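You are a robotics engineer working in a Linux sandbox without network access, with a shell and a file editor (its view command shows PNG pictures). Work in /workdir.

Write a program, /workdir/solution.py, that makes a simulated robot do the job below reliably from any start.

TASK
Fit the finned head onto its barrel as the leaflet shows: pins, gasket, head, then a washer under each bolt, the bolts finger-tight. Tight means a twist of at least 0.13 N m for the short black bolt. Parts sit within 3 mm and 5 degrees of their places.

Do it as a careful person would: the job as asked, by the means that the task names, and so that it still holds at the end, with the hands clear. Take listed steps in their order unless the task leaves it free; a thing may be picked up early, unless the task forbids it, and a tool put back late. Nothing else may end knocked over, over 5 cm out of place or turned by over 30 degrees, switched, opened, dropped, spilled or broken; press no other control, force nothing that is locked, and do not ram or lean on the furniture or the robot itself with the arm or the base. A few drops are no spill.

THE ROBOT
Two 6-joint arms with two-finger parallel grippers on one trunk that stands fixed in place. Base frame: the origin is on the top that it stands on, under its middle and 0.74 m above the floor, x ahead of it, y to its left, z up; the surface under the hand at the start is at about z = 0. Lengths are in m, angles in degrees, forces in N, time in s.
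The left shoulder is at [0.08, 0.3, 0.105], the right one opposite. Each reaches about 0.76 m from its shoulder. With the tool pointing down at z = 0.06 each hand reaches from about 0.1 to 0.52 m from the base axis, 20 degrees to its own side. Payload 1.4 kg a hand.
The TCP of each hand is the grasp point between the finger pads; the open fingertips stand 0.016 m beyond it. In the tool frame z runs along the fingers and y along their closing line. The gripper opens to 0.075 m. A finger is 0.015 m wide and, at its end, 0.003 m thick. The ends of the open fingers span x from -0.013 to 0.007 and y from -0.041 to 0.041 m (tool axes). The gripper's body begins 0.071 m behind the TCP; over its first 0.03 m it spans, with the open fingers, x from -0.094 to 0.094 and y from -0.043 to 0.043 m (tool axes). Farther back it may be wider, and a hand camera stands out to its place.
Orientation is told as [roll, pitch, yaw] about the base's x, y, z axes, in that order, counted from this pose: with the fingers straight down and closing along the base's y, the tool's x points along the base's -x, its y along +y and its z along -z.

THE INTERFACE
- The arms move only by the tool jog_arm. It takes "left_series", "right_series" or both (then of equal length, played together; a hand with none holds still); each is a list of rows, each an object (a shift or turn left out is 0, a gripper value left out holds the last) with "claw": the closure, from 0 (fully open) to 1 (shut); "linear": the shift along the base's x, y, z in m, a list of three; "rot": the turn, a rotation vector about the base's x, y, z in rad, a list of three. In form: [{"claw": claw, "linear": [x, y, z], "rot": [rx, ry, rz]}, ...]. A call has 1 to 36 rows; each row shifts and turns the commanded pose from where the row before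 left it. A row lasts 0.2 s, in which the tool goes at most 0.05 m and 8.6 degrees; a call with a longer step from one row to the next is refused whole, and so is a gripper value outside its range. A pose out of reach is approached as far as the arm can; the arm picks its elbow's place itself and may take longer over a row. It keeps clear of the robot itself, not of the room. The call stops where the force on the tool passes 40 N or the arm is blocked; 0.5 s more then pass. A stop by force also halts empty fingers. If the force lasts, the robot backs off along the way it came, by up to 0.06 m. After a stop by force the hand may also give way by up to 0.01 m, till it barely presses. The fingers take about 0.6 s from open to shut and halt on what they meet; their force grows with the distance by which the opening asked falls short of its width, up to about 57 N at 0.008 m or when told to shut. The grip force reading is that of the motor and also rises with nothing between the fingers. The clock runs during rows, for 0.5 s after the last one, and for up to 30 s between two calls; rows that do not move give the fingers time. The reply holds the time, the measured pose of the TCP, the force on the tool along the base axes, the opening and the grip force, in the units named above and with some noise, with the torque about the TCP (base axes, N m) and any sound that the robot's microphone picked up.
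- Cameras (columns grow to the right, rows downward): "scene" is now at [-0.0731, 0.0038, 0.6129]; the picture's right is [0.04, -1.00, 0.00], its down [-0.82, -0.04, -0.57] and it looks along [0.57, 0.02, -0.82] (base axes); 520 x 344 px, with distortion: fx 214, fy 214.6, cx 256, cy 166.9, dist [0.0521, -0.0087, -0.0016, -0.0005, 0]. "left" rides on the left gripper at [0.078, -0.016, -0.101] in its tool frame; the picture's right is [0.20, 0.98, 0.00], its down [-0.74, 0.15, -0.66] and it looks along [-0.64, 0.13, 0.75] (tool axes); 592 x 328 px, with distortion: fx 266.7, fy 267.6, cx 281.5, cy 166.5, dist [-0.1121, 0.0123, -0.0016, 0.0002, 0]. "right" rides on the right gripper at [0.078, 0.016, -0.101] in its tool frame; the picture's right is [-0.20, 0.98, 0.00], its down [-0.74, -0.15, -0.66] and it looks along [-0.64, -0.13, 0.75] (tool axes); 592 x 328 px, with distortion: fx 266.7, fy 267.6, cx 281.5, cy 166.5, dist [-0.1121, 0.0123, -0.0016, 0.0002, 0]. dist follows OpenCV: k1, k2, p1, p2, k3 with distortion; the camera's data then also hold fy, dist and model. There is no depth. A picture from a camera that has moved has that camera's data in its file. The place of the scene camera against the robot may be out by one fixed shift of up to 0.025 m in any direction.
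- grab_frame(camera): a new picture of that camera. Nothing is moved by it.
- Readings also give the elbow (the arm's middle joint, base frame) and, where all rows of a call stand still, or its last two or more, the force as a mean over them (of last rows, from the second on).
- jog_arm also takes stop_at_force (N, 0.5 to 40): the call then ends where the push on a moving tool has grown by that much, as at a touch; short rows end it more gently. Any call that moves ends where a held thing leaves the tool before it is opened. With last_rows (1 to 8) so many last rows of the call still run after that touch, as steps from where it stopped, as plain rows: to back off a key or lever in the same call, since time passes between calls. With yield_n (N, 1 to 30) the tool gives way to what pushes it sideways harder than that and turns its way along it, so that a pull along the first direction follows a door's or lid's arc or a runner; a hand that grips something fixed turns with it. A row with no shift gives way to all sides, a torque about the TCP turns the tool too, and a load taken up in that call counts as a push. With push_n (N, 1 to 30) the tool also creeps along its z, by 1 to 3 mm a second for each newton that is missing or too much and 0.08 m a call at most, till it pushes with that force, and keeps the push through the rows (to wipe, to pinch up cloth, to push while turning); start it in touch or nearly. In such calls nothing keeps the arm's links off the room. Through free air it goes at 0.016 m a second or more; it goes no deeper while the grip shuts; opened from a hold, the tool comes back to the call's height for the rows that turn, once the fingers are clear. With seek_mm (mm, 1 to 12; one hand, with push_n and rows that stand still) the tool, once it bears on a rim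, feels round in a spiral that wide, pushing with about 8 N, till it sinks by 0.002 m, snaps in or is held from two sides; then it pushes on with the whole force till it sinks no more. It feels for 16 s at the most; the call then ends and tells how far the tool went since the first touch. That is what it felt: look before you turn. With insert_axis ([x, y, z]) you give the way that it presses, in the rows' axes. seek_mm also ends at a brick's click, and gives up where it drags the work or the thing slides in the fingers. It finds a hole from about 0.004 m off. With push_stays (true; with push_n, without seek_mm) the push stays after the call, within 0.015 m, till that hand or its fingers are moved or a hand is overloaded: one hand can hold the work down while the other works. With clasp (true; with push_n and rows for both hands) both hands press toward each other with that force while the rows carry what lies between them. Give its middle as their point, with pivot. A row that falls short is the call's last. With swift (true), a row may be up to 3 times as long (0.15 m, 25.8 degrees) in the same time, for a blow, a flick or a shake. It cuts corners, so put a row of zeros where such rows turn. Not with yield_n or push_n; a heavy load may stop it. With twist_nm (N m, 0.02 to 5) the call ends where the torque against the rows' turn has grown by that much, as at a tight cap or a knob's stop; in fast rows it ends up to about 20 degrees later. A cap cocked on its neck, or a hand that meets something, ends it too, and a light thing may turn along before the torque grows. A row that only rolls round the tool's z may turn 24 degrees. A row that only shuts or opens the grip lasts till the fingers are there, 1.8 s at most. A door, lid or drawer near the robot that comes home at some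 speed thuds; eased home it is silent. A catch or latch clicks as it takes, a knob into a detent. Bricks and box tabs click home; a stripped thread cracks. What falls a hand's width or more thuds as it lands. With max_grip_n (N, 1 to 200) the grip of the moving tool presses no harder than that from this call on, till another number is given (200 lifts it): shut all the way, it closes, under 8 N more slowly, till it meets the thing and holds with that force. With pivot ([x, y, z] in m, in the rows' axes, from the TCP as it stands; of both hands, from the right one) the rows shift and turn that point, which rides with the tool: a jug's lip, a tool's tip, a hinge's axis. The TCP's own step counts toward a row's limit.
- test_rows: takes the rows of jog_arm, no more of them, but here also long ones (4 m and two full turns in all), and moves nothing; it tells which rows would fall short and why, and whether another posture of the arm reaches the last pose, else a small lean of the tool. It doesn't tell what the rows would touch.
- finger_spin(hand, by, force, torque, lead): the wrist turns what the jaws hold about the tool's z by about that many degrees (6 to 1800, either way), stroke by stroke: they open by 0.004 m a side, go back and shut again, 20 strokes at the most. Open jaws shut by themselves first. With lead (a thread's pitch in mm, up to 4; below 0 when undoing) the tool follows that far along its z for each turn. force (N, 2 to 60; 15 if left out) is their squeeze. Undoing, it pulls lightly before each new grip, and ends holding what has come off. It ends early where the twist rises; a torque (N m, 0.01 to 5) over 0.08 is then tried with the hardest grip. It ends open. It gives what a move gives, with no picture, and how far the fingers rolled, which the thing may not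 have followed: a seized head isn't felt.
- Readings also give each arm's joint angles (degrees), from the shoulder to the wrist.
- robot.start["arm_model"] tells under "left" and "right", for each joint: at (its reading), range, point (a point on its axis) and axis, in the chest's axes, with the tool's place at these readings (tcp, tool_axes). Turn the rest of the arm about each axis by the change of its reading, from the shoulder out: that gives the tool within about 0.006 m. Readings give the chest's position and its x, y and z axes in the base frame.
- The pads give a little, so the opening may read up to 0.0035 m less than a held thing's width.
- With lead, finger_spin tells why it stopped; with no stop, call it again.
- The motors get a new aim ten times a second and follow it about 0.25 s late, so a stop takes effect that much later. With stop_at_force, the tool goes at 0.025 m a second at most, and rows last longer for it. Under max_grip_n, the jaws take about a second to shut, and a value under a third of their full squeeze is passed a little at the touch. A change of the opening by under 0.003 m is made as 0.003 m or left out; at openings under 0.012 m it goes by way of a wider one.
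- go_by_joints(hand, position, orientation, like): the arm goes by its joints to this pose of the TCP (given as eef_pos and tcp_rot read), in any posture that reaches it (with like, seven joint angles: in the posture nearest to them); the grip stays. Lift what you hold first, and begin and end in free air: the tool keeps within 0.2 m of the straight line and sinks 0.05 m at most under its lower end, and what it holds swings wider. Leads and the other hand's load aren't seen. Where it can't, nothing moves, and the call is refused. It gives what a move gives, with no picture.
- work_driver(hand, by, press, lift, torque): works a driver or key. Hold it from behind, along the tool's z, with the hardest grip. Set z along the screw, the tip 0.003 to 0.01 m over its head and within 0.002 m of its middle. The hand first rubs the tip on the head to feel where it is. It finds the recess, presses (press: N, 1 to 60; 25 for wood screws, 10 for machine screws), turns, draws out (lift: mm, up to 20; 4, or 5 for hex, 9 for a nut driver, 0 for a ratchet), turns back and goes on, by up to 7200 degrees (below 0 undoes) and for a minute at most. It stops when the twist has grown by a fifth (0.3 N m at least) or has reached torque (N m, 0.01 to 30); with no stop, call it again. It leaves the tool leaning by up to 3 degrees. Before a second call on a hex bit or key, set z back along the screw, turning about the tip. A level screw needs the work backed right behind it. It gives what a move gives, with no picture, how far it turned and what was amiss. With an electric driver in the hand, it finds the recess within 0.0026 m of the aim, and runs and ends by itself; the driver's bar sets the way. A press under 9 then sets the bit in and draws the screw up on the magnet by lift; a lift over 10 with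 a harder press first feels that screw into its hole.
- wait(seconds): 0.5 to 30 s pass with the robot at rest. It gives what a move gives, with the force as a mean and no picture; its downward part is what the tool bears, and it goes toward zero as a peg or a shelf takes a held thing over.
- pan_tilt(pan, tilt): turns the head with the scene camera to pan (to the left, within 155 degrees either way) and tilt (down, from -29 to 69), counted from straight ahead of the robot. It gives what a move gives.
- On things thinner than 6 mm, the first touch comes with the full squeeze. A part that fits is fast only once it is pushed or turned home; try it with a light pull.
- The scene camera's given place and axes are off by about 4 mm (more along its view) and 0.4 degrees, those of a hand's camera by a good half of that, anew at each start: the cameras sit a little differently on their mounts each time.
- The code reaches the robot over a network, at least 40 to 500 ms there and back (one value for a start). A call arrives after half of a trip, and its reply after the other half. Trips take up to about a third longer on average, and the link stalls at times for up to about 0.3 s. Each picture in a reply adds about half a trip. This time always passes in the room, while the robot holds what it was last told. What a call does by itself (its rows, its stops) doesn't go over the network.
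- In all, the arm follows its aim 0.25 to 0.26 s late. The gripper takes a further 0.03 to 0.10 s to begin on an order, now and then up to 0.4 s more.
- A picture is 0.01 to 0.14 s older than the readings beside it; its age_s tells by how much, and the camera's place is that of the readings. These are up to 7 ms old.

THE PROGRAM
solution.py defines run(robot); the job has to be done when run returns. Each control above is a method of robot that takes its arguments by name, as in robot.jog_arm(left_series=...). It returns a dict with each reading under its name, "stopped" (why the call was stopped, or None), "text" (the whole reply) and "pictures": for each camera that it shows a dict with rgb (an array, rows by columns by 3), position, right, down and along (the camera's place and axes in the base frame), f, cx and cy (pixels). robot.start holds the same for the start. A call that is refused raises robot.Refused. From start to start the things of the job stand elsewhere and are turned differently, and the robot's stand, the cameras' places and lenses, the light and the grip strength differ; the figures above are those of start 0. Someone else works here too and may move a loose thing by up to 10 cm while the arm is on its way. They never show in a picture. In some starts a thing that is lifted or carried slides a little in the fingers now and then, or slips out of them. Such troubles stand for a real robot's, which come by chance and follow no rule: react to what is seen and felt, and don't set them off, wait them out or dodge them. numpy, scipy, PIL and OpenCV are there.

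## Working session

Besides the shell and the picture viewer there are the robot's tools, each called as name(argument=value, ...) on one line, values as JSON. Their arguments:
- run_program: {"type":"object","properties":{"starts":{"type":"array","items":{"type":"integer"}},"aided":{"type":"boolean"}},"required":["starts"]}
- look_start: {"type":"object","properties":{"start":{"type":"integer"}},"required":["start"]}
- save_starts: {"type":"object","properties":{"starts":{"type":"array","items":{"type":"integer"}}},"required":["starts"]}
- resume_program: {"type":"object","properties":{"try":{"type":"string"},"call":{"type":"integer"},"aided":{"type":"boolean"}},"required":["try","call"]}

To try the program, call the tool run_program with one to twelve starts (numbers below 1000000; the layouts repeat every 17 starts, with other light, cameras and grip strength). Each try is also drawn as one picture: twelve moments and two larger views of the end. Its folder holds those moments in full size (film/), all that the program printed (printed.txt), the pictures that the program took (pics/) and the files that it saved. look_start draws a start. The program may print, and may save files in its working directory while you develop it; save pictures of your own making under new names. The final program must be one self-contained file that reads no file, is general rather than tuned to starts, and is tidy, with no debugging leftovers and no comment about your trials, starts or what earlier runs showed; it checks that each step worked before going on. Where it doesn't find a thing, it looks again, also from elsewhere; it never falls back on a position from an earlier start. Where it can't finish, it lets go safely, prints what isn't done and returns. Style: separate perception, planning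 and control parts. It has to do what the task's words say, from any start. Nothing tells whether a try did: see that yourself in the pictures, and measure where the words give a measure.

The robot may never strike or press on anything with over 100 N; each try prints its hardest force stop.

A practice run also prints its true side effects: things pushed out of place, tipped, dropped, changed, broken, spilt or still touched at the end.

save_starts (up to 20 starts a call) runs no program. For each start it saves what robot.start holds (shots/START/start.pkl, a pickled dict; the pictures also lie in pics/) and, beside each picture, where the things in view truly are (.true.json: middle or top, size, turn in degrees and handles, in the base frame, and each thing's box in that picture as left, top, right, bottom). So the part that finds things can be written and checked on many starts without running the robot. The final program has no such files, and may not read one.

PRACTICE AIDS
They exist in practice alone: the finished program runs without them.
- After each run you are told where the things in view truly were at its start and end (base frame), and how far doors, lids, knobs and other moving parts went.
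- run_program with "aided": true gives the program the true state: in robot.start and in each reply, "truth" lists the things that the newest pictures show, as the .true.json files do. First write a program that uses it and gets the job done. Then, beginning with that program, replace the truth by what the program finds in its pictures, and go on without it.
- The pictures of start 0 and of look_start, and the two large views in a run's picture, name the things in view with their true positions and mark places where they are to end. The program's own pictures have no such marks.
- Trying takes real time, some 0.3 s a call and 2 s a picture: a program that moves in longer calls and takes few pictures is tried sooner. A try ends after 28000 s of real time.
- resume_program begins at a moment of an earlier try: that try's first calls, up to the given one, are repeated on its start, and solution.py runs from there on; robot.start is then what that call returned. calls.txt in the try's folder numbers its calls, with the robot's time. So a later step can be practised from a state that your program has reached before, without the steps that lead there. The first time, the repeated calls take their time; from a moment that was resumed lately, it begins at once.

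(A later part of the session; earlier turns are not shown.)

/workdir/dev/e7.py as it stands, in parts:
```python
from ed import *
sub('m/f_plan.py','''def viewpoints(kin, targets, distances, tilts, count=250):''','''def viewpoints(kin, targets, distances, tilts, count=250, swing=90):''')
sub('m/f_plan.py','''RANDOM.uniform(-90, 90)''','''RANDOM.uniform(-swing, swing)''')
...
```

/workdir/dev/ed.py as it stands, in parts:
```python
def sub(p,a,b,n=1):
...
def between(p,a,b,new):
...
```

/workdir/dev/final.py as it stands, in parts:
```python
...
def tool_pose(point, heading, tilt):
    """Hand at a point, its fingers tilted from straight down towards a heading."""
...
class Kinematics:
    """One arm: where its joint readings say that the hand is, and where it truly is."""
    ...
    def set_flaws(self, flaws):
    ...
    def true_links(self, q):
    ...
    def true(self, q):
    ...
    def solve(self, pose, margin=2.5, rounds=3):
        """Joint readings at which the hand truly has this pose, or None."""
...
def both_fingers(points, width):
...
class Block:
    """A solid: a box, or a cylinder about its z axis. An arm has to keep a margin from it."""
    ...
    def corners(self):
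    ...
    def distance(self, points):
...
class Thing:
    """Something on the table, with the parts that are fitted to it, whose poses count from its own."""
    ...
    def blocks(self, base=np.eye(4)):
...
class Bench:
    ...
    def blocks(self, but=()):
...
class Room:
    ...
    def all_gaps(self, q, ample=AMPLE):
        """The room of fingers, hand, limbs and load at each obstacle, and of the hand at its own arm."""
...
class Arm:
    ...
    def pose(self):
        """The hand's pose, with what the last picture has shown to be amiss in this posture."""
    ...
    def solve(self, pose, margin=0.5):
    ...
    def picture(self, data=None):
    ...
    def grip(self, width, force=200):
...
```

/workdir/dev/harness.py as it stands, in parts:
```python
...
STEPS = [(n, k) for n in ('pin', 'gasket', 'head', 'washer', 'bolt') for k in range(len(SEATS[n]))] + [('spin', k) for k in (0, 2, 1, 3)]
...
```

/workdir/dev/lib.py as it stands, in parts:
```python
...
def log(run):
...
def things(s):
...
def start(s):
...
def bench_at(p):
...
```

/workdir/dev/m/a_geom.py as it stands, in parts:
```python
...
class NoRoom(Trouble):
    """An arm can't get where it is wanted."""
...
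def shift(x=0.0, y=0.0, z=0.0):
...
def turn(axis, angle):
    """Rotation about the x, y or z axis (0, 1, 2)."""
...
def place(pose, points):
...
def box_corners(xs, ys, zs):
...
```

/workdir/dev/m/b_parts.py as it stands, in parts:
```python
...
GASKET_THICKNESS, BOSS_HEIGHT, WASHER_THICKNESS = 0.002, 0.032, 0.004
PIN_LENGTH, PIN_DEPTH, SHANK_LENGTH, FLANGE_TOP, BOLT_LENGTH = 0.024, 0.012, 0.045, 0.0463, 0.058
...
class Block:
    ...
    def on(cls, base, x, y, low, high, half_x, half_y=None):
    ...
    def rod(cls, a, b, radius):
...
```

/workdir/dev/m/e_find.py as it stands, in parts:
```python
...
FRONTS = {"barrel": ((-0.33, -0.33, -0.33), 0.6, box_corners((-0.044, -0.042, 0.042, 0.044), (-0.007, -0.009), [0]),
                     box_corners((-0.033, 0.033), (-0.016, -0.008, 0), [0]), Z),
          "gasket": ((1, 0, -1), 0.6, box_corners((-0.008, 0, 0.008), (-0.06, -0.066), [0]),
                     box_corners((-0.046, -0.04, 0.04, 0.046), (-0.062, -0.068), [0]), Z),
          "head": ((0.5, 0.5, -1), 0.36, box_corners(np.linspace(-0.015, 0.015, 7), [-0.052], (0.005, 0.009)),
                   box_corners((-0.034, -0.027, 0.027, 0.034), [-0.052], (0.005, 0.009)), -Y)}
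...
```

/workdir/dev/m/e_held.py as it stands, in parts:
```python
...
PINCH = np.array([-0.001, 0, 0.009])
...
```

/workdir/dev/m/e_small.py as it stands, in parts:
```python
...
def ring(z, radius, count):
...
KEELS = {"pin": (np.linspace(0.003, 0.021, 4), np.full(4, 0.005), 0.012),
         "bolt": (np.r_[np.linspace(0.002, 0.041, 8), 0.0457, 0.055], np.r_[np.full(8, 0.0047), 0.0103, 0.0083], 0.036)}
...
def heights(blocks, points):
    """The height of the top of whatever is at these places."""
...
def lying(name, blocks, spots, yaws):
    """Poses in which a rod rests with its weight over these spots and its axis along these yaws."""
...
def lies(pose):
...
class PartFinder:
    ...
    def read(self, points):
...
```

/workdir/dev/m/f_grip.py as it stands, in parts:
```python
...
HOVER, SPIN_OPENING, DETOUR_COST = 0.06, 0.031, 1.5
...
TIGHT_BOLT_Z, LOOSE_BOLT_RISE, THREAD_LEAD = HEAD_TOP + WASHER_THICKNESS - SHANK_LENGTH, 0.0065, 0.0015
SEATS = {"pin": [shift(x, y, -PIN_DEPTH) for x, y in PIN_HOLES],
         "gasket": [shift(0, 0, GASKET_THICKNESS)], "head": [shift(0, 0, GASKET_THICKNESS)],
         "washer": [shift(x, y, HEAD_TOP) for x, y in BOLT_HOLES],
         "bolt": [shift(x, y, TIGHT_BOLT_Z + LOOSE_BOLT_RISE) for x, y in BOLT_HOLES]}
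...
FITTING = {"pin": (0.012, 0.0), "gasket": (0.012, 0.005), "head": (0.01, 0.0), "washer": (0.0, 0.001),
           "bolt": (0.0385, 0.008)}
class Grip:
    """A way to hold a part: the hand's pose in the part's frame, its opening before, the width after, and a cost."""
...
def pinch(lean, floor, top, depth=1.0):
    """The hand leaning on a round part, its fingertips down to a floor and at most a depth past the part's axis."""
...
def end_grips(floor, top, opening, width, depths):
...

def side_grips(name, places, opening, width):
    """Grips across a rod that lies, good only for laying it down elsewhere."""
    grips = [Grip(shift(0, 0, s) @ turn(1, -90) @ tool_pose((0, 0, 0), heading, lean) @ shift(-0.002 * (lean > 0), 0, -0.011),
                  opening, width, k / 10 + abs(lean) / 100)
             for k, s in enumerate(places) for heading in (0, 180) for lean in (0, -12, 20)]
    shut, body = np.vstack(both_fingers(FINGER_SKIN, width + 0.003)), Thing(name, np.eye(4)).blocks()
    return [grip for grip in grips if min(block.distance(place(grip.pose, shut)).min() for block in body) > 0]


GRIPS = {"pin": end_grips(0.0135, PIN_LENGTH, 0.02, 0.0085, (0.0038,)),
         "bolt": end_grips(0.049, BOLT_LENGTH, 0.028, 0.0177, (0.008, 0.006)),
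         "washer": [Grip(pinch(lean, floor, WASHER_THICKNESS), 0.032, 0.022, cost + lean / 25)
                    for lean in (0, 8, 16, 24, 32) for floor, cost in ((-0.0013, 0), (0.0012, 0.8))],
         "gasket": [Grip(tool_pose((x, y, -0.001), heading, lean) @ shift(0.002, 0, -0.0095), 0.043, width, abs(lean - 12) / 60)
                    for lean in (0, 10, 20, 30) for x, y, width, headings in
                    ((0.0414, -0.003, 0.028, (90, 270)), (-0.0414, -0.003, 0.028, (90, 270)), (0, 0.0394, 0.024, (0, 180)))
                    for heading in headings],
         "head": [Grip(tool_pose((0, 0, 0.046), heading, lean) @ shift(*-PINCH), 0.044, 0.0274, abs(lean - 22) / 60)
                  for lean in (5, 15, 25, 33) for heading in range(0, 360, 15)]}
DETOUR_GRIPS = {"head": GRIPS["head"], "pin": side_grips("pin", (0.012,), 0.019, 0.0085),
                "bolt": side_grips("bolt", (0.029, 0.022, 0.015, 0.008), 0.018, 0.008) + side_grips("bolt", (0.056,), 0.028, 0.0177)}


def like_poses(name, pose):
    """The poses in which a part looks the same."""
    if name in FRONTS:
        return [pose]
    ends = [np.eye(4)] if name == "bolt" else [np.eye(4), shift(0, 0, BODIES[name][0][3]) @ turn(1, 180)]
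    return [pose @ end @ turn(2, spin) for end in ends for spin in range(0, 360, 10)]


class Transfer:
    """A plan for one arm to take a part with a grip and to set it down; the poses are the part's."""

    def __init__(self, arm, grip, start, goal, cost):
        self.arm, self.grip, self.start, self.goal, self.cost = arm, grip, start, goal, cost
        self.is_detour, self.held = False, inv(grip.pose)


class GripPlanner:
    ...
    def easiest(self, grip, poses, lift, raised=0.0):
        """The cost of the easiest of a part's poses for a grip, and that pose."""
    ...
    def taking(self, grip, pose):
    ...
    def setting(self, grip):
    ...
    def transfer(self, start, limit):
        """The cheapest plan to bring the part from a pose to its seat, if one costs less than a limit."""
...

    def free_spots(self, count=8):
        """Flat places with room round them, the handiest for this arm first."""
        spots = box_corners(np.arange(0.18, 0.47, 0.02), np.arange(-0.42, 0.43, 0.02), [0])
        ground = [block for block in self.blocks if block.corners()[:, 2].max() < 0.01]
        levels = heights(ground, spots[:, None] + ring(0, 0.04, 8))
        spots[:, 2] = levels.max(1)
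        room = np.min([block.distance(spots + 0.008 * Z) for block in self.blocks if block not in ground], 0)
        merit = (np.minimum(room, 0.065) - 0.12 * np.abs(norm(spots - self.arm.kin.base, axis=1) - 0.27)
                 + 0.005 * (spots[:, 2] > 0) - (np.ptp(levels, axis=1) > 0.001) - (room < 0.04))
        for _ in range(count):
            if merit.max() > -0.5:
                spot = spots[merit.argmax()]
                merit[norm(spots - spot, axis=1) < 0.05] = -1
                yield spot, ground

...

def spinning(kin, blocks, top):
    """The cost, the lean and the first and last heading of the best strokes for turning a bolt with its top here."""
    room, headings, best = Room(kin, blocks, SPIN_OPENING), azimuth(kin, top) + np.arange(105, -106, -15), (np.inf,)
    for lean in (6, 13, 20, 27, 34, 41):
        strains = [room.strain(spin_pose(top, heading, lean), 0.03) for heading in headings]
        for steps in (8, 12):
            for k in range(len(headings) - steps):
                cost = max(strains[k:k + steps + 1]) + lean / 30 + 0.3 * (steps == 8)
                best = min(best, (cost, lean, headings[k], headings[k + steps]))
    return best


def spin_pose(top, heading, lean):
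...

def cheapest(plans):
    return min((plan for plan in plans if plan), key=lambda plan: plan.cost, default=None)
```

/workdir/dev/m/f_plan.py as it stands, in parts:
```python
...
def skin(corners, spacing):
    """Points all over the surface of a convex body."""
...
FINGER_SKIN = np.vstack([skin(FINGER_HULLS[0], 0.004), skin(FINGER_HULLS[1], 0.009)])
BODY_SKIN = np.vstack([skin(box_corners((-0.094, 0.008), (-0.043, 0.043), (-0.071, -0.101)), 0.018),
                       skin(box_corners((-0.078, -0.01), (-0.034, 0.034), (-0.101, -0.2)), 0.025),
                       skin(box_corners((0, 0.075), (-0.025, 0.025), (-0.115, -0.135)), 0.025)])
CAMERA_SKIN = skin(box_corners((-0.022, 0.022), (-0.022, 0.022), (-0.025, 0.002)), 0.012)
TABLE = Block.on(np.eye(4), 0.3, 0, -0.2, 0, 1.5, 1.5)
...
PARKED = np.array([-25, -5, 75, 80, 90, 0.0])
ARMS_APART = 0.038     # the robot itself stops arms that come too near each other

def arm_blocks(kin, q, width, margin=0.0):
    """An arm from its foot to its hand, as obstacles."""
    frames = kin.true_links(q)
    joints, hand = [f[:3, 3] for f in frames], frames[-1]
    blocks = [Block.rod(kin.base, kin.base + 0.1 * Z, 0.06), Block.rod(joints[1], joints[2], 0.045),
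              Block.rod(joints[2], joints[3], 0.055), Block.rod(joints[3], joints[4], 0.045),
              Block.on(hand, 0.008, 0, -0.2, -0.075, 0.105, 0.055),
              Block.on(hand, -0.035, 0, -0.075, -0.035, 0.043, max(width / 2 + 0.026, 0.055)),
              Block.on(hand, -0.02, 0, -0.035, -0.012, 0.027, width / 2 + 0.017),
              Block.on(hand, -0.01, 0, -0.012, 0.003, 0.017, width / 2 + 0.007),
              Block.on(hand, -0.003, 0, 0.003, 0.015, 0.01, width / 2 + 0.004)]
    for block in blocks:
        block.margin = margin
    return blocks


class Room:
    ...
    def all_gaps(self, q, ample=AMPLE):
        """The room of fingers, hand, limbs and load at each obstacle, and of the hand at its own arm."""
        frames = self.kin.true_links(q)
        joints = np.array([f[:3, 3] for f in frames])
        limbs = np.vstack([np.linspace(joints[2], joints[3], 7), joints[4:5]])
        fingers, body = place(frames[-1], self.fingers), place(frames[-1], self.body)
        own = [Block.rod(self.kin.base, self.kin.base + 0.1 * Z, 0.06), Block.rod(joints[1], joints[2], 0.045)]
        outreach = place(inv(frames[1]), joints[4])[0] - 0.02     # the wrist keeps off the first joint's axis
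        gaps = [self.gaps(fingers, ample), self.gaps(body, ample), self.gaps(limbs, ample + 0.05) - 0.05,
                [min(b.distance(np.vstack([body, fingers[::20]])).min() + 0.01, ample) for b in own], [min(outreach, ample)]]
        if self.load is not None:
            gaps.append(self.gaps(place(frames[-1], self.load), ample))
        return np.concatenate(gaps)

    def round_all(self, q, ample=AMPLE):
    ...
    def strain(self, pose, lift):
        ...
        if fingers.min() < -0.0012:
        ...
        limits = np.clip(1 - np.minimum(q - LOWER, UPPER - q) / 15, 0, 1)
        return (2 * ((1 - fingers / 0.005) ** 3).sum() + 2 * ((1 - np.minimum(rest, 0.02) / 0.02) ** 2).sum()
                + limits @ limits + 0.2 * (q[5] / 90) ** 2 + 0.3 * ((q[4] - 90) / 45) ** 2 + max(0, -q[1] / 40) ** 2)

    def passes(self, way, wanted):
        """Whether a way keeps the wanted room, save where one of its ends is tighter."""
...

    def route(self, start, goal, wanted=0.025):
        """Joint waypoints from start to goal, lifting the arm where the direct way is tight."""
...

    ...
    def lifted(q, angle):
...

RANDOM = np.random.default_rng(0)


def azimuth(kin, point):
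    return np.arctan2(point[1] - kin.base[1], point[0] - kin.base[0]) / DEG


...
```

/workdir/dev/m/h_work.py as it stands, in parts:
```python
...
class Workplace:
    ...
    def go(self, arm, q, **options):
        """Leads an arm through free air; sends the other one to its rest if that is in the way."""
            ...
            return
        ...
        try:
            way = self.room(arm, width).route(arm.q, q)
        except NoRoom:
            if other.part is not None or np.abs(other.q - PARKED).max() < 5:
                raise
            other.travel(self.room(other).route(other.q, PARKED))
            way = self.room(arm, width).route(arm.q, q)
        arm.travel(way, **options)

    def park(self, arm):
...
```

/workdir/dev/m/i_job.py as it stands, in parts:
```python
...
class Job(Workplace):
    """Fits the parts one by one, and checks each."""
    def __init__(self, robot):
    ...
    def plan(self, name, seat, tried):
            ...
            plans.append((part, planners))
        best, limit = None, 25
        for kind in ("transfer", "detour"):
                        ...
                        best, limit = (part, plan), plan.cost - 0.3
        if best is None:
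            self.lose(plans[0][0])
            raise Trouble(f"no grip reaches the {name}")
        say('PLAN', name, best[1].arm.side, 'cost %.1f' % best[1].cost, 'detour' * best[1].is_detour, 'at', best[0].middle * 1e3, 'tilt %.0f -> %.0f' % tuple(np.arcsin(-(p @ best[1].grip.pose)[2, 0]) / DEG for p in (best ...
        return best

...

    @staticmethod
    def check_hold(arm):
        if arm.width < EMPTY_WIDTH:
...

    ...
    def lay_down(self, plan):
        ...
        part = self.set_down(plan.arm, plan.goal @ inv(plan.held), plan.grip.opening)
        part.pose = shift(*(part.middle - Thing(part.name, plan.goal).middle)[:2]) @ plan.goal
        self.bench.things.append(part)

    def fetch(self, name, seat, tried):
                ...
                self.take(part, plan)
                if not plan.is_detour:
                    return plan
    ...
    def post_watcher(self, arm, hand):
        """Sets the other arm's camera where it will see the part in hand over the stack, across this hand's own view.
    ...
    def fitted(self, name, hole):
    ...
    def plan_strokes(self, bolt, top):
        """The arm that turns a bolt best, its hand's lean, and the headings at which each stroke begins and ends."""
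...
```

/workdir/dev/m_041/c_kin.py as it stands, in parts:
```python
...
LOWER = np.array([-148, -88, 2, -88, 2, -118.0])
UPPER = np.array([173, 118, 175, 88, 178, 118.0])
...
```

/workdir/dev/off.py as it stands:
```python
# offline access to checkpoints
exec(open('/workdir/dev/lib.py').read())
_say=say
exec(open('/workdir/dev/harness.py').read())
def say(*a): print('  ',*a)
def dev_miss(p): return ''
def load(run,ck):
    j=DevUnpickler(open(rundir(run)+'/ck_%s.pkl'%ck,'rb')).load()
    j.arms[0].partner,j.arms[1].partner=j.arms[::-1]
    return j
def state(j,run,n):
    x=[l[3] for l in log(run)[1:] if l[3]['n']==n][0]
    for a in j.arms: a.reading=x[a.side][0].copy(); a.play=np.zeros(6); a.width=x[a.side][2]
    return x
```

```bash
cd /workdir/dev; cat > t1.py <<'F'
exec(open('off.py').read())
L=log('045_start37')
for name,k,r,x in L[1:]:
    if (366<=x['n']<=374 or 396<=x['n']<=406 or 494<=x['n']<=500) and name!='grab_frame':
        print(x['n'],name[:4],np.array(r['right_eef_pos'])*1e3,np.delete(r['right_joint angles'],2),'aim',x['right'][3].round(1),'F',r['right_wrist_force'],r['stopped'] or '', r['text'][:0])
print(L[370][3]['left'][0], L[370][2]['text'][:600])
F
python3 t1.py
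```

```text
366 jog_ [181.6 -87.4  89.1] [ 78.9  18.7 101.5  81.3 108.7 -37. ] aim [ 79.   18.4 101.8  80.7 109.  -36.9] F [0.5, -0.3, 0.0]  
368 jog_ [180.1 -85.4  72.6] [ 79.   20.  103.5  77.7 108.6 -35.2] aim [ 79.   23.6 104.9  74.1 108.9 -35.2] F [-0.6, -1.5, 2.7]  
370 jog_ [181.1 -82.6  62.8] [ 79.1  20.2 105.   74.7 108.9 -34.8] aim [ 79.3  26.4 106.9  69.7 109.  -34.9] F [0.2, -3.1, 3.8]  
371 jog_ [180.2 -84.2  60.9] [ 79.1  20.2 105.6  74.2 108.9 -34.3] aim [ 79.   25.8 107.5  69.7 108.9 -34.6] F [-0.9, -3.0, 3.9]  
372 jog_ [177.  -87.8  63.6] [ 78.8  20.8 104.5  76.3 107.8 -32.6] aim [ 78.   28.4 106.   70.9 108.1 -32.8] F [-1.8, -3.9, 3.9]  
373 jog_ [180.9 -84.9  57.6] [ 78.8  20.2 106.1  73.5 108.6 -34.9] aim [ 78.4  27.2 108.2  68.4 108.9 -35. ] F [-0.8, -4.6, 4.3]  
374 jog_ [179.5 -87.5  60.3] [ 78.8  20.6 105.4  74.9 108.5 -33.3] aim [ 77.8  29.3 107.2  69.1 108.8 -33.4] F [-1.4, -5.5, 5.1]  
396 jog_ [181.9 -85.5  73.6] [ 78.6  20.  103.2  77.9 108.6 -35.3] aim [ 79.   23.4 104.7  74.6 108.9 -35.2] F [-0.1, -1.3, 2.1]  
398 jog_ [181.5 -88.6  76.9] [ 79.5  20.5 103.1  79.6 109.7 -36.6] aim [ 80.   20.8 103.   78.3 109.7 -36.3] F [-0.1, -1.3, -0.2]  
399 jog_ [180.8 -88.7  76.5] [ 79.5  20.5 103.1  79.5 109.7 -35.8] aim [ 80.2  21.2 102.9  77.9 109.6 -36. ] F [-0.1, -0.3, -0.2]  
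400 jog_ [178.5 -86.   74.9] [ 80.1  20.7 103.1  79.1 109.5 -36. ] aim [ 80.4  21.6 102.9  77.1 109.5 -36.1] F [0.5, -1.9, 0.8]  
401 jog_ [179.6 -86.5  74.4] [ 79.8  20.7 103.1  79.  109.5 -36. ] aim [ 79.7  21.8 102.9  76.7 109.5 -36.2] F [-0.5, -0.6, 0.0]  
402 jog_ [175.  -67.1  27.2] [ 81.   25.7 105.9  68.2 108.8 -35. ] aim [ 79.5  27.2 106.9  68.  109.  -35.1] F [-1.9, -0.3, 1.8]  
403 jog_ [174.3 -66.1  27.3] [ 81.1  26.6 104.9  69.  108.8 -33.8] aim [ 79.3  27.9 105.7  69.1 108.8 -33.9] F [-0.4, -0.7, 1.1]  
404 jog_ [171.6 -68.7  30. ] [ 81.   27.1 103.9  71.1 108.  -32.6] aim [ 78.1  28.9 104.8  70.6 108.1 -33. ] F [-2.0, -0.2, 1.0]  
405 jog_ [173.6 -67.2  26.6] [ 81.   26.5 105.   69.1 108.3 -34.2] aim [ 77.8  28.3 106.1  70.  108.6 -34.5] F [-3.8, -1.1, 2.9]  
406 jog_ [173.  -70.1  32.2] [ 80.9  27.2 103.6  71.8 108.3 -33.2] aim [ 76.8  29.4 105.5  71.  108.4 -33.4] F [-3.1, 0.1, 1.3]  
495 jog_ [230.7 -68.5  50.6] [ 70.9  18.9 106.2  65.6 108.  -54.6] aim [ 71.   18.8 106.   65.5 108.1 -54.8] F [-0.3, -0.2, -0.1]  
496 jog_ [234.8 -58.3  37.3] [ 71.   19.3 108.1  59.9 108.3 -55.3] aim [ 71.3  20.5 109.   60.8 108.5 -55.2] F [0.9, -0.9, 0.5]  
497 jog_ [234.2 -63.8  31.8] [ 70.5  20.9 107.8  60.9 108.1 -54.2] aim [ 71.   21.1 107.9  61.8 108.1 -54.2] F [0.7, -2.0, 0.4]  
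498 jog_ [232.6 -65.   32.6] [ 70.5  21.  107.4  61.7 107.6 -53.5] aim [ 70.5  21.5 107.6  62.6 107.6 -53.7] F [-0.6, -0.6, -0.2]  
499 jog_ [231.7 -66.8  34.3] [ 70.4  21.3 106.7  63.1 107.5 -53.3] aim [ 70.4  22.3 107.2  63.3 107.5 -53.4] F [0.4, -1.1, 0.3]  
500 jog_ [232.7 -63.9  34.2] [ 70.4  22.  105.9  63.1 107.6 -52.3] aim [ 70.4  23.3 106.6  63.4 107.6 -52.7] F [0.6, -0.4, 0.9]  
[-24.84  -4.53  74.12  80.11  90.18   0.06] time_s: 834.4
left_eef_pos: [0.3235, 0.4232, 0.2803]
left_tcp_rot: [0.1, -30.3, 25.0]
left_wrist_force: [0.0, -0.4, 0.5]
left_wrist_torque: [0.03, -0.04, -0.05]
left_gripper_width: 0.0182
left_gripper_force: 0.1
left_joint angles: [-25.0, -4.5, 0.0, 74.1, 80.1, 90.2, 0.0]
left_elbow: [0.0588, 0.2999, 0.3679]
right_eef_pos: [0.1811, -0.0826, 0.0628]
right_tcp_rot: [-3.6, 26.9, 116.4]
right_wrist_force: [0.2, -3.1, 3.8]
right_wrist_torque: [-0.18, 0.05, -0.03]
right_gripper_width: 0.0281
right_gripper_force: 0.0
right_joint angles: [79.1, 20.2, 0.0, 105.0, 74.7, 108.9, -34.8]
right_elbow: [0.080
```

```bash
cd /workdir/dev; cat > t1.py <<'F'
exec(open('off.py').read())
def chk(run,ns,side):
  L=log(run)
  for n in ns:
    x=L[n][3]; assert x['n']==n; kin=Kinematics(side); kin.set_flaws(x[side][1]); q=np.delete(L[n][2][side+'_joint angles'],2).astype(float)
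    p=type('P',(),{'x':x}); b=bench_at(p); fr=kin.true_links(q); B=b['barrel'].blocks(); Binv=inv(b['barrel'].pose)
    D=lambda P:min(bl.distance(np.array(P)).min() for bl in B)*1e3
    print(n,'joint4',fr[4][:3,3]*1e3,'xaxis',fr[4][:3,0],'d(j3) %.0f d(j4) %.0f'%(D([fr[3][:3,3]]),D([fr[4][:3,3]])),'housing',[round(D([place(fr[4],s*X)])) for s in (.03,.045,.06,.075,.085)],'body %.0f'%D(place(fr[-1],BODY_SKIN)),'in barrel frame',place(Binv,place(fr[4],.06*X))*1e3)
chk('045_start37',[366,368,370,374,396,401,402,406,495,496,500],'right')
F
python3 t1.py; grep -n "stop\]" ../runs/045_start45/out.txt | head
```

```text
366 joint4 [126.24  10.24 208.86] xaxis [ 0.19  0.9  -0.4 ] d(j3) 141 d(j4) 104 housing [76, 63, 51, 40, 34] body 36 in barrel frame [62.42 70.25 94.4 ]
368 joint4 [126.27  11.45 192.95] xaxis [ 0.19  0.9  -0.4 ] d(j3) 127 d(j4) 95 housing [67, 53, 40, 29, 23] body 33 in barrel frame [62.83 68.96 78.77]
370 joint4 [125.83  11.17 185.01] xaxis [ 0.19  0.91 -0.38] d(j3) 121 d(j4) 92 housing [63, 50, 37, 26, 21] body 32 in barrel frame [63.35 68.84 72.09]
374 joint4 [127.37   9.99 181.65] xaxis [ 0.19  0.9  -0.4 ] d(j3) 117 d(j4) 91 housing [62, 48, 35, 24, 19] body 34 in barrel frame [61.2  69.93 67.77]
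396 joint4 [128.55  11.59 194.18] xaxis [ 0.19  0.9  -0.4 ] d(j3) 127 d(j4) 94 housing [66, 52, 39, 28, 22] body 33 in barrel frame [60.3  68.14 80.11]
401 joint4 [122.04  12.9  191.31] xaxis [ 0.17  0.89 -0.43] d(j3) 125 d(j4) 95 housing [67, 54, 42, 32, 27] body 35 in barrel frame [67.96 69.46 75.6 ]
402 joint4 [117.96  23.81 149.26] xaxis [ 0.16  0.91 -0.38] d(j3) 90 d(j4) 69 housing [41, 29, 21, 22, 23] body 19 in barrel frame [76.18 58.95 36.38]
406 joint4 [119.23  28.17 150.65] xaxis [ 0.16  0.89 -0.42] d(j3) 86 d(j4) 65 housing [38, 26, 20, 21, 22] body 18 in barrel frame [75.86 55.55 35.09]
495 joint4 [171.78   4.84 184.9 ] xaxis [ 0.33  0.92 -0.22] d(j3) 127 d(j4) 87 housing [60, 48, 38, 30, 28] body 19 in barrel frame [ 9.49 59.47 81.3 ]
496 joint4 [172.12   6.85 174.14] xaxis [ 0.33  0.93 -0.17] d(j3) 119 d(j4) 81 housing [54, 42, 32, 26, 24] body 12 in barrel frame [ 9.84 56.74 74.02]
500 joint4 [177.49  11.31 168.67] xaxis [ 0.33  0.91 -0.23] d(j3) 109 d(j4) 73 housing [47, 37, 29, 25, 15] body 9 in barrel frame [ 5.25 51.8  64.77]
50:   [stop] 122 jog_arm stopped in row 10 (left hand): the held thing left the tool; the commanded pose is now the measured one
60:   [stop] 145 jog_arm stopped in row 6 (left hand): the held thing left the tool; the commanded pose is now the measured one
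192:   [stop] 378 jog_arm stopped in row 11 (right hand): the arm was blocked (forearm on something outside); the commanded pose is now the measured one
199:   [stop] 394 jog_arm stopped in row 3 (right hand): the arm was blocked (forearm on something outside); the commanded pose is now the measured one
205:   [stop] 407 jog_arm stopped in row 9 (right hand): the arm was blocked (forearm on something outside); the commanded pose is now the measured one
224:   [stop] 460 jog_arm stopped in row 4 (right hand): the arm was blocked (forearm on something outside); the commanded pose is now the measured one
233:   [stop] 482 jog_arm stopped in row 4 (right hand): the arm was blocked (forearm on something outside); the commanded pose is now the measured one
242:   [stop] 504 jog_arm stopped in row 4 (right hand): the arm was blocked (forearm on something outside); the commanded pose is now the measured one
251:   [stop] 523 jog_arm stopped in row 7 (right hand): the arm was blocked (forearm on something outside); the commanded pose is now the measured one
```

```bash
cd /workdir/dev; cat > t1.py <<'F'
exec(open('off.py').read())
j=load('045_start61','s11'); x=state(j,'045_start61',569); p=type('P',(),{'x':log('045_start61')[570][3]}); j.bench=bench_at(p)
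part,plan=j.plan('bolt',SEATS['bolt'][3],[]); arm=plan.arm
q=arm.kin.solve(shift(0,0,HOVER)@plan.start@plan.grip.pose,.5); print(arm.q,q,arm.partner.q)
room=j.room(arm,.045); n=len(room.blocks)
for s in np.linspace(0,1,9):
    g=room.all_gaps(arm.q+(q-arm.q)*s); k=np.argsort(g)[:3]; print('%.2f'%s,[(int(i//n),int(i%n),round(g[i]*1e3)) for i in k],n)
for s in np.linspace(0,1,9):
    g=room.all_gaps(np.r_[q[0],PARKED[1:]]*(1-s)+q*s); k=np.argsort(g)[:3]; print('%.2f'%s,[(int(i//n),int(i%n),round(g[i]*1e3)) for i in k])
F
python3 t1.py
```

```text
   PLAN bolt left cost 1.0  at [181.62 203.73   8.22] tilt -38 -> 44
[ 20.55   3.3  134.78  61.54  76.58  34.89] [102.12 -11.88 142.26  72.68 120.97 -54.96] [-24.78  -4.88  74.48  80.07  90.31   0.28]
0.00 [(0, 45, -35), (1, 45, -22), (0, 0, 5)] 46
0.12 [(0, 45, -35), (1, 45, -18), (0, 0, 5)] 46
0.25 [(0, 45, -35), (1, 45, -15), (0, 0, 7)] 46
0.38 [(0, 45, -35), (3, 1, -18), (1, 45, -12)] 46
0.50 [(0, 45, -35), (3, 1, -25), (1, 45, -10)] 46
0.62 [(0, 45, -35), (3, 1, -18), (1, 45, -8)] 46
0.75 [(0, 45, -34), (1, 45, -5), (3, 1, 16)] 46
0.88 [(0, 45, -21), (1, 45, -1), (2, 1, 25)] 46
1.00 [(0, 45, -6), (1, 45, 6), (2, 1, 21)] 46
0.00 [(1, 1, -48), (0, 1, -46), (2, 1, -25)]
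0.12 [(0, 1, -47), (1, 1, -44), (2, 1, -31)]
0.25 [(1, 1, -49), (0, 1, -35), (2, 1, -33)]
0.38 [(1, 1, -41), (2, 1, -30), (0, 1, -16)]
0.50 [(1, 1, -24), (2, 1, -23), (0, 1, 9)]
0.62 [(2, 1, -14), (1, 1, -9), (0, 1, 26)]
0.75 [(2, 1, -7), (1, 1, 2), (0, 45, 17)]
0.88 [(0, 45, 3), (2, 1, 5), (1, 1, 21)]
1.00 [(0, 45, -6), (1, 45, 6), (2, 1, 21)]
```

```bash
cd /workdir/dev; cp -r m m_045; cat > t2.py <<'F'
from ed import *
# wrist housing
sub('m/f_plan.py','''CAMERA_SKIN =''','''WRIST_SKIN = place(turn(1, 90), np.vstack([ring(z, 0.03, 14) for z in (0.04, 0.055, 0.07, 0.085)] + [ring(0.085, 0.015, 6)]))
CAMERA_SKIN =''')
sub('m/f_plan.py','''        fingers, body = place(frames[-1], self.fingers), place(frames[-1], self.body)
''','''        fingers = place(frames[-1], self.fingers)
        body = np.vstack([place(frames[-1], self.body), place(frames[4], WRIST_SKIN)])
''')
sub('m/f_plan.py','''              Block.on(hand, -0.003, 0, 0.003, 0.015, 0.01, width / 2 + 0.004)]''','''              Block.on(hand, -0.003, 0, 0.003, 0.015, 0.01, width / 2 + 0.004),
              Block.rod(joints[4], place(frames[4], 0.06 * X), 0.03)]''')
sub('m/f_plan.py','''        return (2 * ((1 - fingers / 0.005) ** 3).sum() + 2 * ((1 - np.minimum(rest, 0.02) / 0.02) ** 2).sum()
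                + limits @ limits + 0.2 * (q[5] / 90) ** 2 + 0.3 * ((q[4] - 90) / 45) ** 2 + max(0, -q[1] / 40) ** 2)''',
'''        awkward = np.array([max(0, q[0] - 60) / 40, min(0, q[1]) / 40, (q[4] - 90) / 82, q[5] / 200])
        return (2 * ((1 - fingers / 0.005) ** 3).sum() + 2 * ((1 - np.minimum(rest, 0.02) / 0.02) ** 2).sum()
                + limits @ limits + awkward @ awkward)''')
between('m/f_plan.py','    def route(self','    @staticmethod\n    def lifted','''    def plain_ways(self, start, goal):
        for up, down in sorted(itertools.product((0, 6, 14, 25, 40), repeat=2), key=sum):
            yield [self.lifted(start, up), self.lifted(goal, down)]
        for lift in (0, 10):
            yield [self.lifted(start, lift), np.r_[start[0], PARKED[1:]], np.r_[goal[0], PARKED[1:]], self.lifted(goal, lift)]

    def roundabout_ways(self, start, goal):
        for _ in range(150):
            blend = RANDOM.dirichlet((1, 1, 1), 6)
            via = np.clip((blend * np.c_[start, goal, PARKED]).sum(1) + RANDOM.normal(0, 8, 6), LOWER + 5, UPPER - 5)
            if self.round_all(via) > 0.02:
                yield [self.lifted(start, RANDOM.choice((0, 8))), via, self.lifted(goal, RANDOM.choice((0, 8)))]

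    def route(self, start, goal, wanted=0.025, thorough=False):
        """Joint waypoints from start to goal, lifting the arm or going round where the direct way is tight."""
        kinds = [(self.plain_ways, wanted), (self.plain_ways, 0.55 * wanted)]
        kinds += [(self.roundabout_ways, 0.55 * wanted), (self.plain_ways, 0.005), (self.roundabout_ways, 0.005)] * thorough
        for ways, room in kinds:
            for middle in ways(start, goal):
                way = [start, *middle, goal]
                if self.passes(way, room):
                    return [b for a, b in zip(way, way[1:]) if np.abs(b - a).max() > 0] or [goal]
        raise NoRoom("no free way for the arm")

''')
sub('m/f_plan.py','''RANDOM = np.random.default_rng(0)


''','')
sub('m/f_plan.py','''
def azimuth(''','''def azimuth(''')
sub('m/f_plan.py','''ARMS_APART =''','''RANDOM = np.random.default_rng(0)
ARMS_APART =''')
between('m/h_work.py','''        try:
            way = self.room(arm, width).route(arm.q, q)''','        arm.travel(way, **options)','''        try:
            way = self.room(arm, width).route(arm.q, q)
        except NoRoom:
            if other.part is None and np.abs(other.q - PARKED).max() > 5:
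                other.travel(self.room(other).route(other.q, PARKED, thorough=True))
            way = self.room(arm, width).route(arm.q, q, thorough=True)
''')

# grips
between('m/f_grip.py','def side_grips','def like_poses','''def side_grips(name, places, opening, width):
    """Grips across a rod that lies, good only for laying it down elsewhere."""
    grips = [Grip(shift(0, 0, s) @ turn(1, -90) @ tool_pose((0, 0, 0), heading, lean) @ shift(-0.002 * (lean > 0), 0, -0.011),
                  opening, width, k / 10 + abs(lean) / 100)
             for k, s in enumerate(places) for heading in (0, 180) for lean in (0, -12, 20)]
    shut, body = np.vstack(both_fingers(FINGER_SKIN, width + 0.003)), Thing(name, np.eye(4)).blocks()
    return [grip for grip in grips if min(block.distance(place(grip.pose, shut)).min() for block in body) > 0]


def length_grips(length):
    """Grips on both ends of a rod that lies, for where its sides can't be got at."""
    return [Grip(shift(0, 0, length / 2) @ turn(1, -90) @ tool_pose((0, 0, 0), heading, lean) @ shift(-x, 0, -z),
                 length + 0.012, length - 0.001, 0.8 + lean / 80)
            for heading in (90, 270) for lean, x, z in ((0, 0, 0.011), (20, 0.002, 0.012), (40, 0.0042, 0.0127))]


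GRIPS = {"pin": end_grips(0.0135, PIN_LENGTH, 0.02, 0.0085, (0.0038,)),
         "bolt": end_grips(0.049, BOLT_LENGTH, 0.028, 0.0177, (0.008, 0.006)),
         "washer": [Grip(pinch(lean, floor, WASHER_THICKNESS), 0.032, 0.022, cost + lean / 25)
                    for lean in (0, 8, 16, 24, 32) for floor, cost in ((-0.0013, 0), (0.0012, 0.8))],
         "gasket": [Grip(tool_pose((x, y, -0.001), heading, lean) @ shift(0.002, 0, -0.0095), 0.043, width, abs(lean - 12) / 60)
                    for lean in (0, 10, 20, 30) for x, y, width, headings in
                    ((0.0414, -0.003, 0.028, (90, 270)), (-0.0414, -0.003, 0.028, (90, 270)), (0, 0.0394, 0.024, (0, 180)))
                    for heading in headings],
         "head": [Grip(tool_pose((0, 0, 0.046), heading, lean) @ shift(*-PINCH), 0.044, 0.0274, abs(lean - 22) / 60)
                  for lean in (5, 15, 25, 33) for heading in range(0, 360, 15)]}
DETOUR_GRIPS = {"head": GRIPS["head"], "washer": GRIPS["washer"], "gasket": [],
                "pin": side_grips("pin", (0.012,), 0.019, 0.0085) + length_grips(PIN_LENGTH) + GRIPS["pin"][4:],
                "bolt": side_grips("bolt", (0.029, 0.022, 0.015, 0.008), 0.018, 0.008) + side_grips("bolt", (0.056,), 0.028, 0.0177)
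                + length_grips(BOLT_LENGTH) + GRIPS["bolt"][4:]}


''')
sub('m/f_grip.py','''    def __init__(self, arm, grip, start, goal, cost):
        self.arm, self.grip, self.start, self.goal, self.cost = arm, grip, start, goal, cost
        self.is_detour, self.held = False, inv(grip.pose)''','''    def __init__(self, arm, grip, start, goal, cost, rest=None):
        self.arm, self.grip, self.start, self.goal, self.cost = arm, grip, start, goal, cost
        self.rest, self.held = rest, inv(grip.pose)''')
sub('m/f_grip.py','''    """A plan for one arm to take a part with a grip and to set it down; the poses are the part's."""''','''    """A plan for one arm to take a part with a grip and to set it down: on its seat or, as a detour, at a rest."""''')
between('m/f_grip.py','    def free_spots','def spinning','''    def free_spots(self, other_arm=None, count=8):
        """Flat places with room round them, the handiest for this arm and the one that follows first."""
        spots = box_corners(np.arange(0.16, 0.47, 0.02), np.arange(-0.42, 0.43, 0.02), [0])
        ground = [block for block in self.blocks if block.corners()[:, 2].max() < 0.01]
        levels = heights(ground, spots[:, None] + ring(0, 0.017 if self.name == "washer" else 0.04, 8))
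        spots[:, 2] = levels.max(1)
        room = np.min([block.distance(spots + 0.008 * Z) for block in self.blocks if block not in ground], 0)
        stretch = np.max([np.abs(norm(spots - arm.kin.base, axis=1) - 0.29) for arm in (self.arm, other_arm or self.arm)], 0)
        merit = (np.minimum(room, 0.065) - 0.12 * stretch + 0.005 * (spots[:, 2] > 0)
                 - (np.ptp(levels, axis=1) > 0.001) - (room < 0.04) - (stretch > 0.17))
        for _ in range(count):
            if merit.max() > -0.5:
                spot = spots[merit.argmax()]
                merit[norm(spots - spot, axis=1) < 0.05] = -1
                yield spot, ground

    def rests(self, start, other_arm):
        """Groups of poses in which a part may be laid down: a large one turned where it is, a small one on a free spot."""
        if self.name in FRONTS:
            near = [block for block in self.blocks if block.corners()[:, 2].max() > start[2, 3] + 0.001]
            for rest in (start @ turn(2, yaw) for yaw in (90, -90, 60, -60, 120, -120, 30, -30, 150, -150)):
                body = skin(Thing(self.name, rest).blocks()[0].corners(), 0.01)
                if min(block.distance(body).min() for block in near) > 0.003:
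                    yield [rest]
        else:
            yaws = np.arange(0, 360, 20.0)
            for spot, ground in self.free_spots(other_arm):
                yield lying(self.name, ground, np.tile(spot, (len(yaws), 1)), yaws) if self.name in KEELS else [shift(*spot)]

    def laying(self, grip, rest):
        poses = [rest, rest @ turn(2, 180)] if lies(rest) else like_poses(self.name, rest)[:36]
        return self.easiest(grip, poses, HOVER, 0.002)

    def detour(self, start, onward_planner, limit):
        """The cheapest plan to lay a part down so that the next planner's arm can take it as its seat needs."""
        least = min(onward_planner.cost(grip) + onward_planner.setting(grip)[0] for grip in GRIPS[self.name])
        takings = [(*self.taking(grip, start), grip) for grip in DETOUR_GRIPS[self.name]
                   if DETOUR_COST + self.cost(grip) + least < limit]
        takings = sorted(((cost + self.cost(grip) + DETOUR_COST, first, grip) for cost, first, grip in takings), key=lambda t: t[0])
        takings, best = [taking for taking in takings if taking[0] + least < limit][:40 if self.name in FRONTS else 8], None
        for rests in self.rests(start, onward_planner.arm) if takings else []:
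            for rest in rests:
                onward = onward_planner.transfer(rest, min(limit - takings[0][0], least + 3))
                for take, first, grip in takings if onward else []:
                    put, last = self.laying(grip, rest) if take + onward.cost < limit else (np.inf, None)
                    if take + put + onward.cost < limit:
                        limit = take + put + onward.cost
                        best = Transfer(self.arm, grip, first, last, limit, rest)
            if best and best.cost < takings[0][0] + least + 1.2:
                break
        return best


''')
between('m/f_grip.py','\n\ndef cheapest(',None,'')
between('m/i_job.py','''        best, limit = None, 25''','''        if best is None:''','''        searches = [(part, functools.partial(planner.transfer, part.pose)) for part, planners in plans for planner in planners]
        searches += [(part, functools.partial(planner.detour, part.pose, onward))
                     for part, planners in plans for planner in planners for onward in planners]
        best, limit = None, 25
        for part, search_under in searches:
            plan = search_under(limit)
            if plan:
                best, limit = (part, plan), plan.cost - 0.3
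''')
sub('m/i_job.py',"'detour' * best[1].is_detour","'detour' * (best[1].rest is not None)")
sub('m/i_job.py',"if not plan.is_detour:","if plan.rest is None:")
sub('m/i_job.py',"part.pose = shift(*(part.middle - Thing(part.name, plan.goal).middle)[:2]) @ plan.goal","part.pose = shift(*(part.middle - Thing(part.name, plan.rest).middle)[:2]) @ plan.rest")
F
python3 t2.py; cat > p4.py <<'F'
# dry run of the whole job's planning on believed layouts
exec(open('off.py').read())
from multiprocessing import Pool
def say(*a): pass
RUNS={0:'045_start51',1:'045_start52',2:'041_start36',3:'045_start37',4:'045_start55',5:'041_start39',6:'045_start57',7:'045_start58',8:'041_start42',9:'045_start60',10:'045_start61',11:'045_start45',12:'041_start46',13:'041_start47',14:'045_start48',15:'045_start49',16:'045_start50'}
def mk(s):
    old=load(RUNS[s],'s0'); R=type('R',(),{'start':pickle.load(open(f'/workdir/shots/{s}/start.pkl','rb'))}); j=Job(R); j.bench.things=old.bench.things; j.moves=[]
    for a,o in zip(j.arms,old.arms):
        a.kin.set_flaws(o.kin.flaws); a.lens=a.picture(R.start['pictures'][a.side]); a.reading=PARKED.copy(); a.width=.03
        def travel(way,a=a,**k): a.reading=way[-1].copy(); j.moves.append(len(way))
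        a.travel=travel
    def ap(a,*x):
        p=copy.copy(a.lens); p.pose=a.kin.true(a.q)@a.kin.mount; return p,True
    j.aligned_picture=ap
    return j
def dry(j,n,k,watch=True):
    o=''
    for _ in range(4):
        part,plan=j.plan(n,SEATS[n][k],[]); arm=plan.arm; g=plan.grip
        o+='%s%.1f%s'%(arm.side[0],plan.cost,'' if plan.rest is None else ('L' if g.width>.05 else 'e' if g in GRIPS[n] else 's')+'>')
        arm.width=max(g.opening,.045); j.go(arm,arm.kin.solve(shift(0,0,HOVER)@plan.start@g.pose,.5)); j.bench.things.remove(part); arm.part=part; part.pose=plan.held; arm.width=g.width
        if plan.rest is None:
            e=FITTING[n][0]; j.watching_from=None
            if n!='washer' and watch:
                j.post_watcher(arm,shift(0,0,e+.004)@plan.goal@g.pose); o+='' if j.watching_from is not None else '(blind)'
            j.go(arm,arm.kin.solve(shift(0,0,e+.022)@plan.goal@g.pose,0)); arm.part=None; j.bench['barrel'].fitted.append(Thing(n,SEATS[n][k]))
            q=arm.kin.solve(shift(0,0,FITTING[n][1]+.04)@plan.goal@g.pose,0); arm.reading=arm.reading if q is None else q
            return o
        j.go(arm,arm.kin.solve(shift(0,0,HOVER)@plan.goal@g.pose,0)); arm.part=None; part.pose=plan.rest; j.bench.things.append(part)
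    return o+'LOOP'
def job(s):
    j=mk(s); out=[]; t=time.process_time(); worst=0
    for n,k in STEPS:
        t1=time.process_time()
        try:
            if n=='spin':
                b=j.bench['barrel']; bolt=j.fitted('bolt',k); tight=shift(0,0,-LOOSE_BOLT_RISE)@SEATS['bolt'][k]; top=place(b.pose@tight,BOLT_LENGTH*Z)
                arm,lean,first,last=j.plan_strokes(bolt,top); j.park(arm.partner); j.go(arm,arm.kin.solve(spin_pose(top+.0365*Z,first,lean),0)); bolt.pose=tight; o='%s%d'%(arm.side[0],lean)
            else: o=dry(j,n,k)
        except (Trouble,Failure) as e:
            o='!!'+str(e)
            for a in j.arms: a.part=None; a.reading=PARKED.copy()
            if n!='spin': j.bench['barrel'].fitted.append(Thing(n,SEATS[n][k]))
        worst=max(worst,time.process_time()-t1); out.append(('| '+n[0].upper()+' ')*(k==0)+o)
    return s,' '.join(out),'%.0fs/%.0fs'%(time.process_time()-t,worst)
if __name__=='__main__':
  for r in Pool(2).imap(job,[int(a) for a in sys.argv[1:]] or range(17)): print(*r,flush=True)
F
ls -d ../runs/041*; time OMP_NUM_THREADS=1 timeout 570 python3 p4.py 14 16 6 3
```

```text
../runs/041_start35
../runs/041_start36
../runs/041_start37
../runs/041_start38
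../runs/041_start39
../runs/041_start40
../runs/041_start41
../runs/041_start42
../runs/041_start43
../runs/041_start44
../runs/041_start46
../runs/041_start47
14 | P l0.2 l0.2 | G l0.7 | H r0.5 | W r2.0 r5.3e>l2.8 r1.8 r1.4 | B r0.9 l0.7 r2.5s>r0.8 r5.1s>r0.8 | S l34 l20 l27 l27 72s/23s
16 | P l0.1 l0.2 | G l0.5 | H l0.3 | W r1.7 r1.4 r1.4 r4.9e>l2.5 | B r0.7 r0.7 r2.6s>r0.9 r2.8s>r0.9 | S l6 l20 l6 l13 68s/13s
6 | P l0.1 l0.1 | G l0.7 | H r0.5 | W r1.1 r1.4 r1.0 r1.1 | B r0.4 r0.6 r2.7s>r0.9 r8.5L>r1.0 | S r27 l13 l20 r20 68s/20s
3 | P l0.4 l0.1 | G l0.4 | H r1.0(blind) | W r1.3 r1.1 l1.7 r2.3 | B r1.7(blind) r1.6 r3.1s>r1.0 r3.9s>r1.1(blind) | S l13 l13 l13 l20 76s/19s
real	2m29.531s
user	4m43.883s
sys	0m0.157s
```

```bash
cd /workdir/dev; (OMP_NUM_THREADS=1 nohup python3 p4.py 0 1 2 4 5 7 8 9 10 11 12 13 15 > p4.out 2>&1 &); cd ../runs; for f in 04[0-5]*/out.txt 03[6-9]*/out.txt; do awk -v f=${f%/*} '/=====/{step=$(NF-1)} /lowered to/{n[step]++; if(step=="bolt" && $6>27 || step=="pin" && $6>4 || step=="head" && $6>4){printf "\n%s %s: %s", f, step, substr($0,index($0,"lowered")+8,70)}} /sought to/{printf " | %s", substr($0,index($0,"sought")+10,24)} END{printf "%s", ""}' $f; done; echo; cat 04[0-5]*/out.txt | awk '/=====/{step=$(NF-1)} /lowered to/{n[step]++} END{for(k in n) print k,n[k]}'
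```

```text
041_start36 bolt: to 31.5 F [-2.7 -4.   2.9] [0.77 1.01] 0.0182 | -1.1 [0.39 1.68] 0.0179
041_start36 bolt: to 32.9 F [-2.7 -3.9  3.7] [1.02 0.86] 0.0159 | 0.1 [-1.24 -2.69] 0.0159
041_start39 bolt: to 31.1 F [-1.3 -1.3  1.5] [ 0.74 -0.15] 0.0179 | -0.2 [-1.79 -1.87] 0.017
041_start39 bolt: to 33.3 F [-2.9 -2.9  3.9] [0.6  0.11] 0.0159 | 20.4 [-2.46 -2.88] 0.015
041_start42 bolt: to 32.5 F [-3.2 -3.3  4.6] [1.55 0.94] 0.0181 | 0.6 [ 0.88 -0.27] 0.0179
041_start42 bolt: to 32.9 F [-3.9 -4.9  5.6] [1.52 2.15] 0.0159 | 0.9 [1.35 0.82] 0.0159
041_start44 pin: to 9.3 F [-2.1 -4.4  3.5] [-0.91  0.62] 0.0088 | 0.9 [-1.69  0.31] 0.0088
045_start37 bolt: to 36.8 F [-2.  -4.3  3.1] [4.92 9.89] 0.0179 | 14.7 [10.3  16.46] 0.017 | 3.2 [-1.44  2.61] 0.0272
045_start57 bolt: to 37.3 F [-1.6 -1.8  8.1] [1.21 0.77] 0.0179 | 37.4 [0.78 0.28] 0.0178 | 37.9 [1.53 0.23] 0.0178
045_start57 bolt: to 31.9 F [-3.7 -3.8  2.5] [0.5  0.45] 0.0181 | 0.7 [-0.41 -1.57] 0.0181
045_start58 bolt: to 32.8 F [-2.1 -3.9  4. ] [ 0.52 -0.76] 0.0158 | -0.0 [-1.65 -1.23] 0.015
045_start60 bolt: to 31.5 F [-2.9 -5.2  3.7] [-0.5   0.93] 0.0159 | 0.4 [-1.61 -1.5 ] 0.0159
045_start61 bolt: to 32.8 F [-2.9 -4.2  2.5] [-0.26 -0.04] 0.0158 | 1.0 [-0.6  -0.66] 0.0158
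045_start61 bolt: to 37.3 F [-1.  -2.4  2.2] [4.3  9.64] 0.0158 | 37.5 [ 4.08 11.81] 0.015 | 15.3 [ 6.81 13.74] 0.015
037_start0 bolt: to 33.4 F [-2.6 -5.4  3.3] [-0.04  0.85] 0.0159
037_start0 bolt: to 33.0 F [-2.9 -4.9  1.5] [-0.11  0.56] 0.0159
037_start0 bolt: to 34.7 F [-1.8 -2.   1.3] [2.88 5.22] 0.0159
037_start0 bolt: to 34.4 F [-1.  -1.6  1.1] [2.81 5.04] 0.0159
037_start0 bolt: to 34.4 F [-1.5 -1.5  1.6] [1.99 6.11] 0.0159
037_start0 bolt: to 34.3 F [-2.1 -2.2  2. ] [4.23 5.12] 0.0159
037_start0 bolt: to 36.8 F [-2.2 -3.2  2.4] [ 0.06 -0.5 ] 0.0159
037_start0 bolt: to 36.9 F [-0.5 -1.3  2.6] [1.39 2.39] 0.0159
037_start0 bolt: to 36.7 F [-1.1 -2.5  6.2] [0.45 0.85] 0.0159
037_start0 bolt: to 36.7 F [-1.7 -3.9  5.2] [-1.18 -2.71] 0.0159
037_start0 bolt: to 36.5 F [ 0.2 -0.3 10.1] [-1.54  0.68] 0.0159
037_start0 bolt: to 36.3 F [-2.1 -3.8  4.9] [ 0.94 -1.23] 0.0159
037_start0 bolt: to 36.9 F [-3.4 -3.2  1.5] [2.19 3.68] 0.0181
037_start0 bolt: to 34.0 F [-1.4 -2.   1.1] [3.61 6.37] 0.0181
037_start0 bolt: to 37.1 F [-1.5 -2.8  3.2] [3.42 5.37] 0.0181
037_start0 bolt: to 37.3 F [-1.9 -3.3  2.2] [2.37 2.05] 0.0181
037_start0 bolt: to 37.0 F [-1.7 -2.7  3.6] [1.43 1.49] 0.0181
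037_start0 bolt: to 37.1 F [-2.1 -2.5  3.4] [1.58 0.66] 0.0181
037_start0 bolt: to 36.4 F [-0.9  1.1  5.3] [ 6.81 -6.07] 0.0193
037_start0 bolt: to 36.0 F [-0.2  0.8  6.1] [ 8.96 -6.97] 0.0193
037_start0 bolt: to 37.6 F [-2.   0.4  3.5] [11.04 -9.02] 0.0193
037_start0 bolt: to 36.6 F [-2.3  1.2  3. ] [10.38 -8.37] 0.0195
037_start0 bolt: to 32.9 F [-1.6 -0.6  1.1] [ 8.78 -6.61] 0.0195
037_start0 bolt: to 31.5 F [-1.5  0.   1.7] [ 4.79 -5.73] 0.0195
037_start0 bolt: to 37.2 F [-2.5 -3.2  2.9] [4.27 5.76] 0.0181
037_start0 bolt: to 34.3 F [-1.2 -0.6  2.5] [5.18 5.64] 0.0181
037_start0 bolt: to 34.5 F [-1.  -1.5  1.3] [3.52 5.79] 0.0181
037_start0 bolt: to 34.5 F [-2.1 -1.8  1.6] [2.99 4.71] 0.0181
037_start0 bolt: to 34.4 F [-1.4 -2.   2. ] [2.29 5.59] 0.0181
037_start0 bolt: to 34.2 F [-2.1 -2.2  2.7] [5.86 5.82] 0.0181
039_start0 bolt: to 32.3 F [-3.3 -4.9  3.1] [0.39 1.31] 0.0158 | 0.5 [0.02 0.42] 0.0158
gasket 26
bolt 55
pin 47
head 20
```

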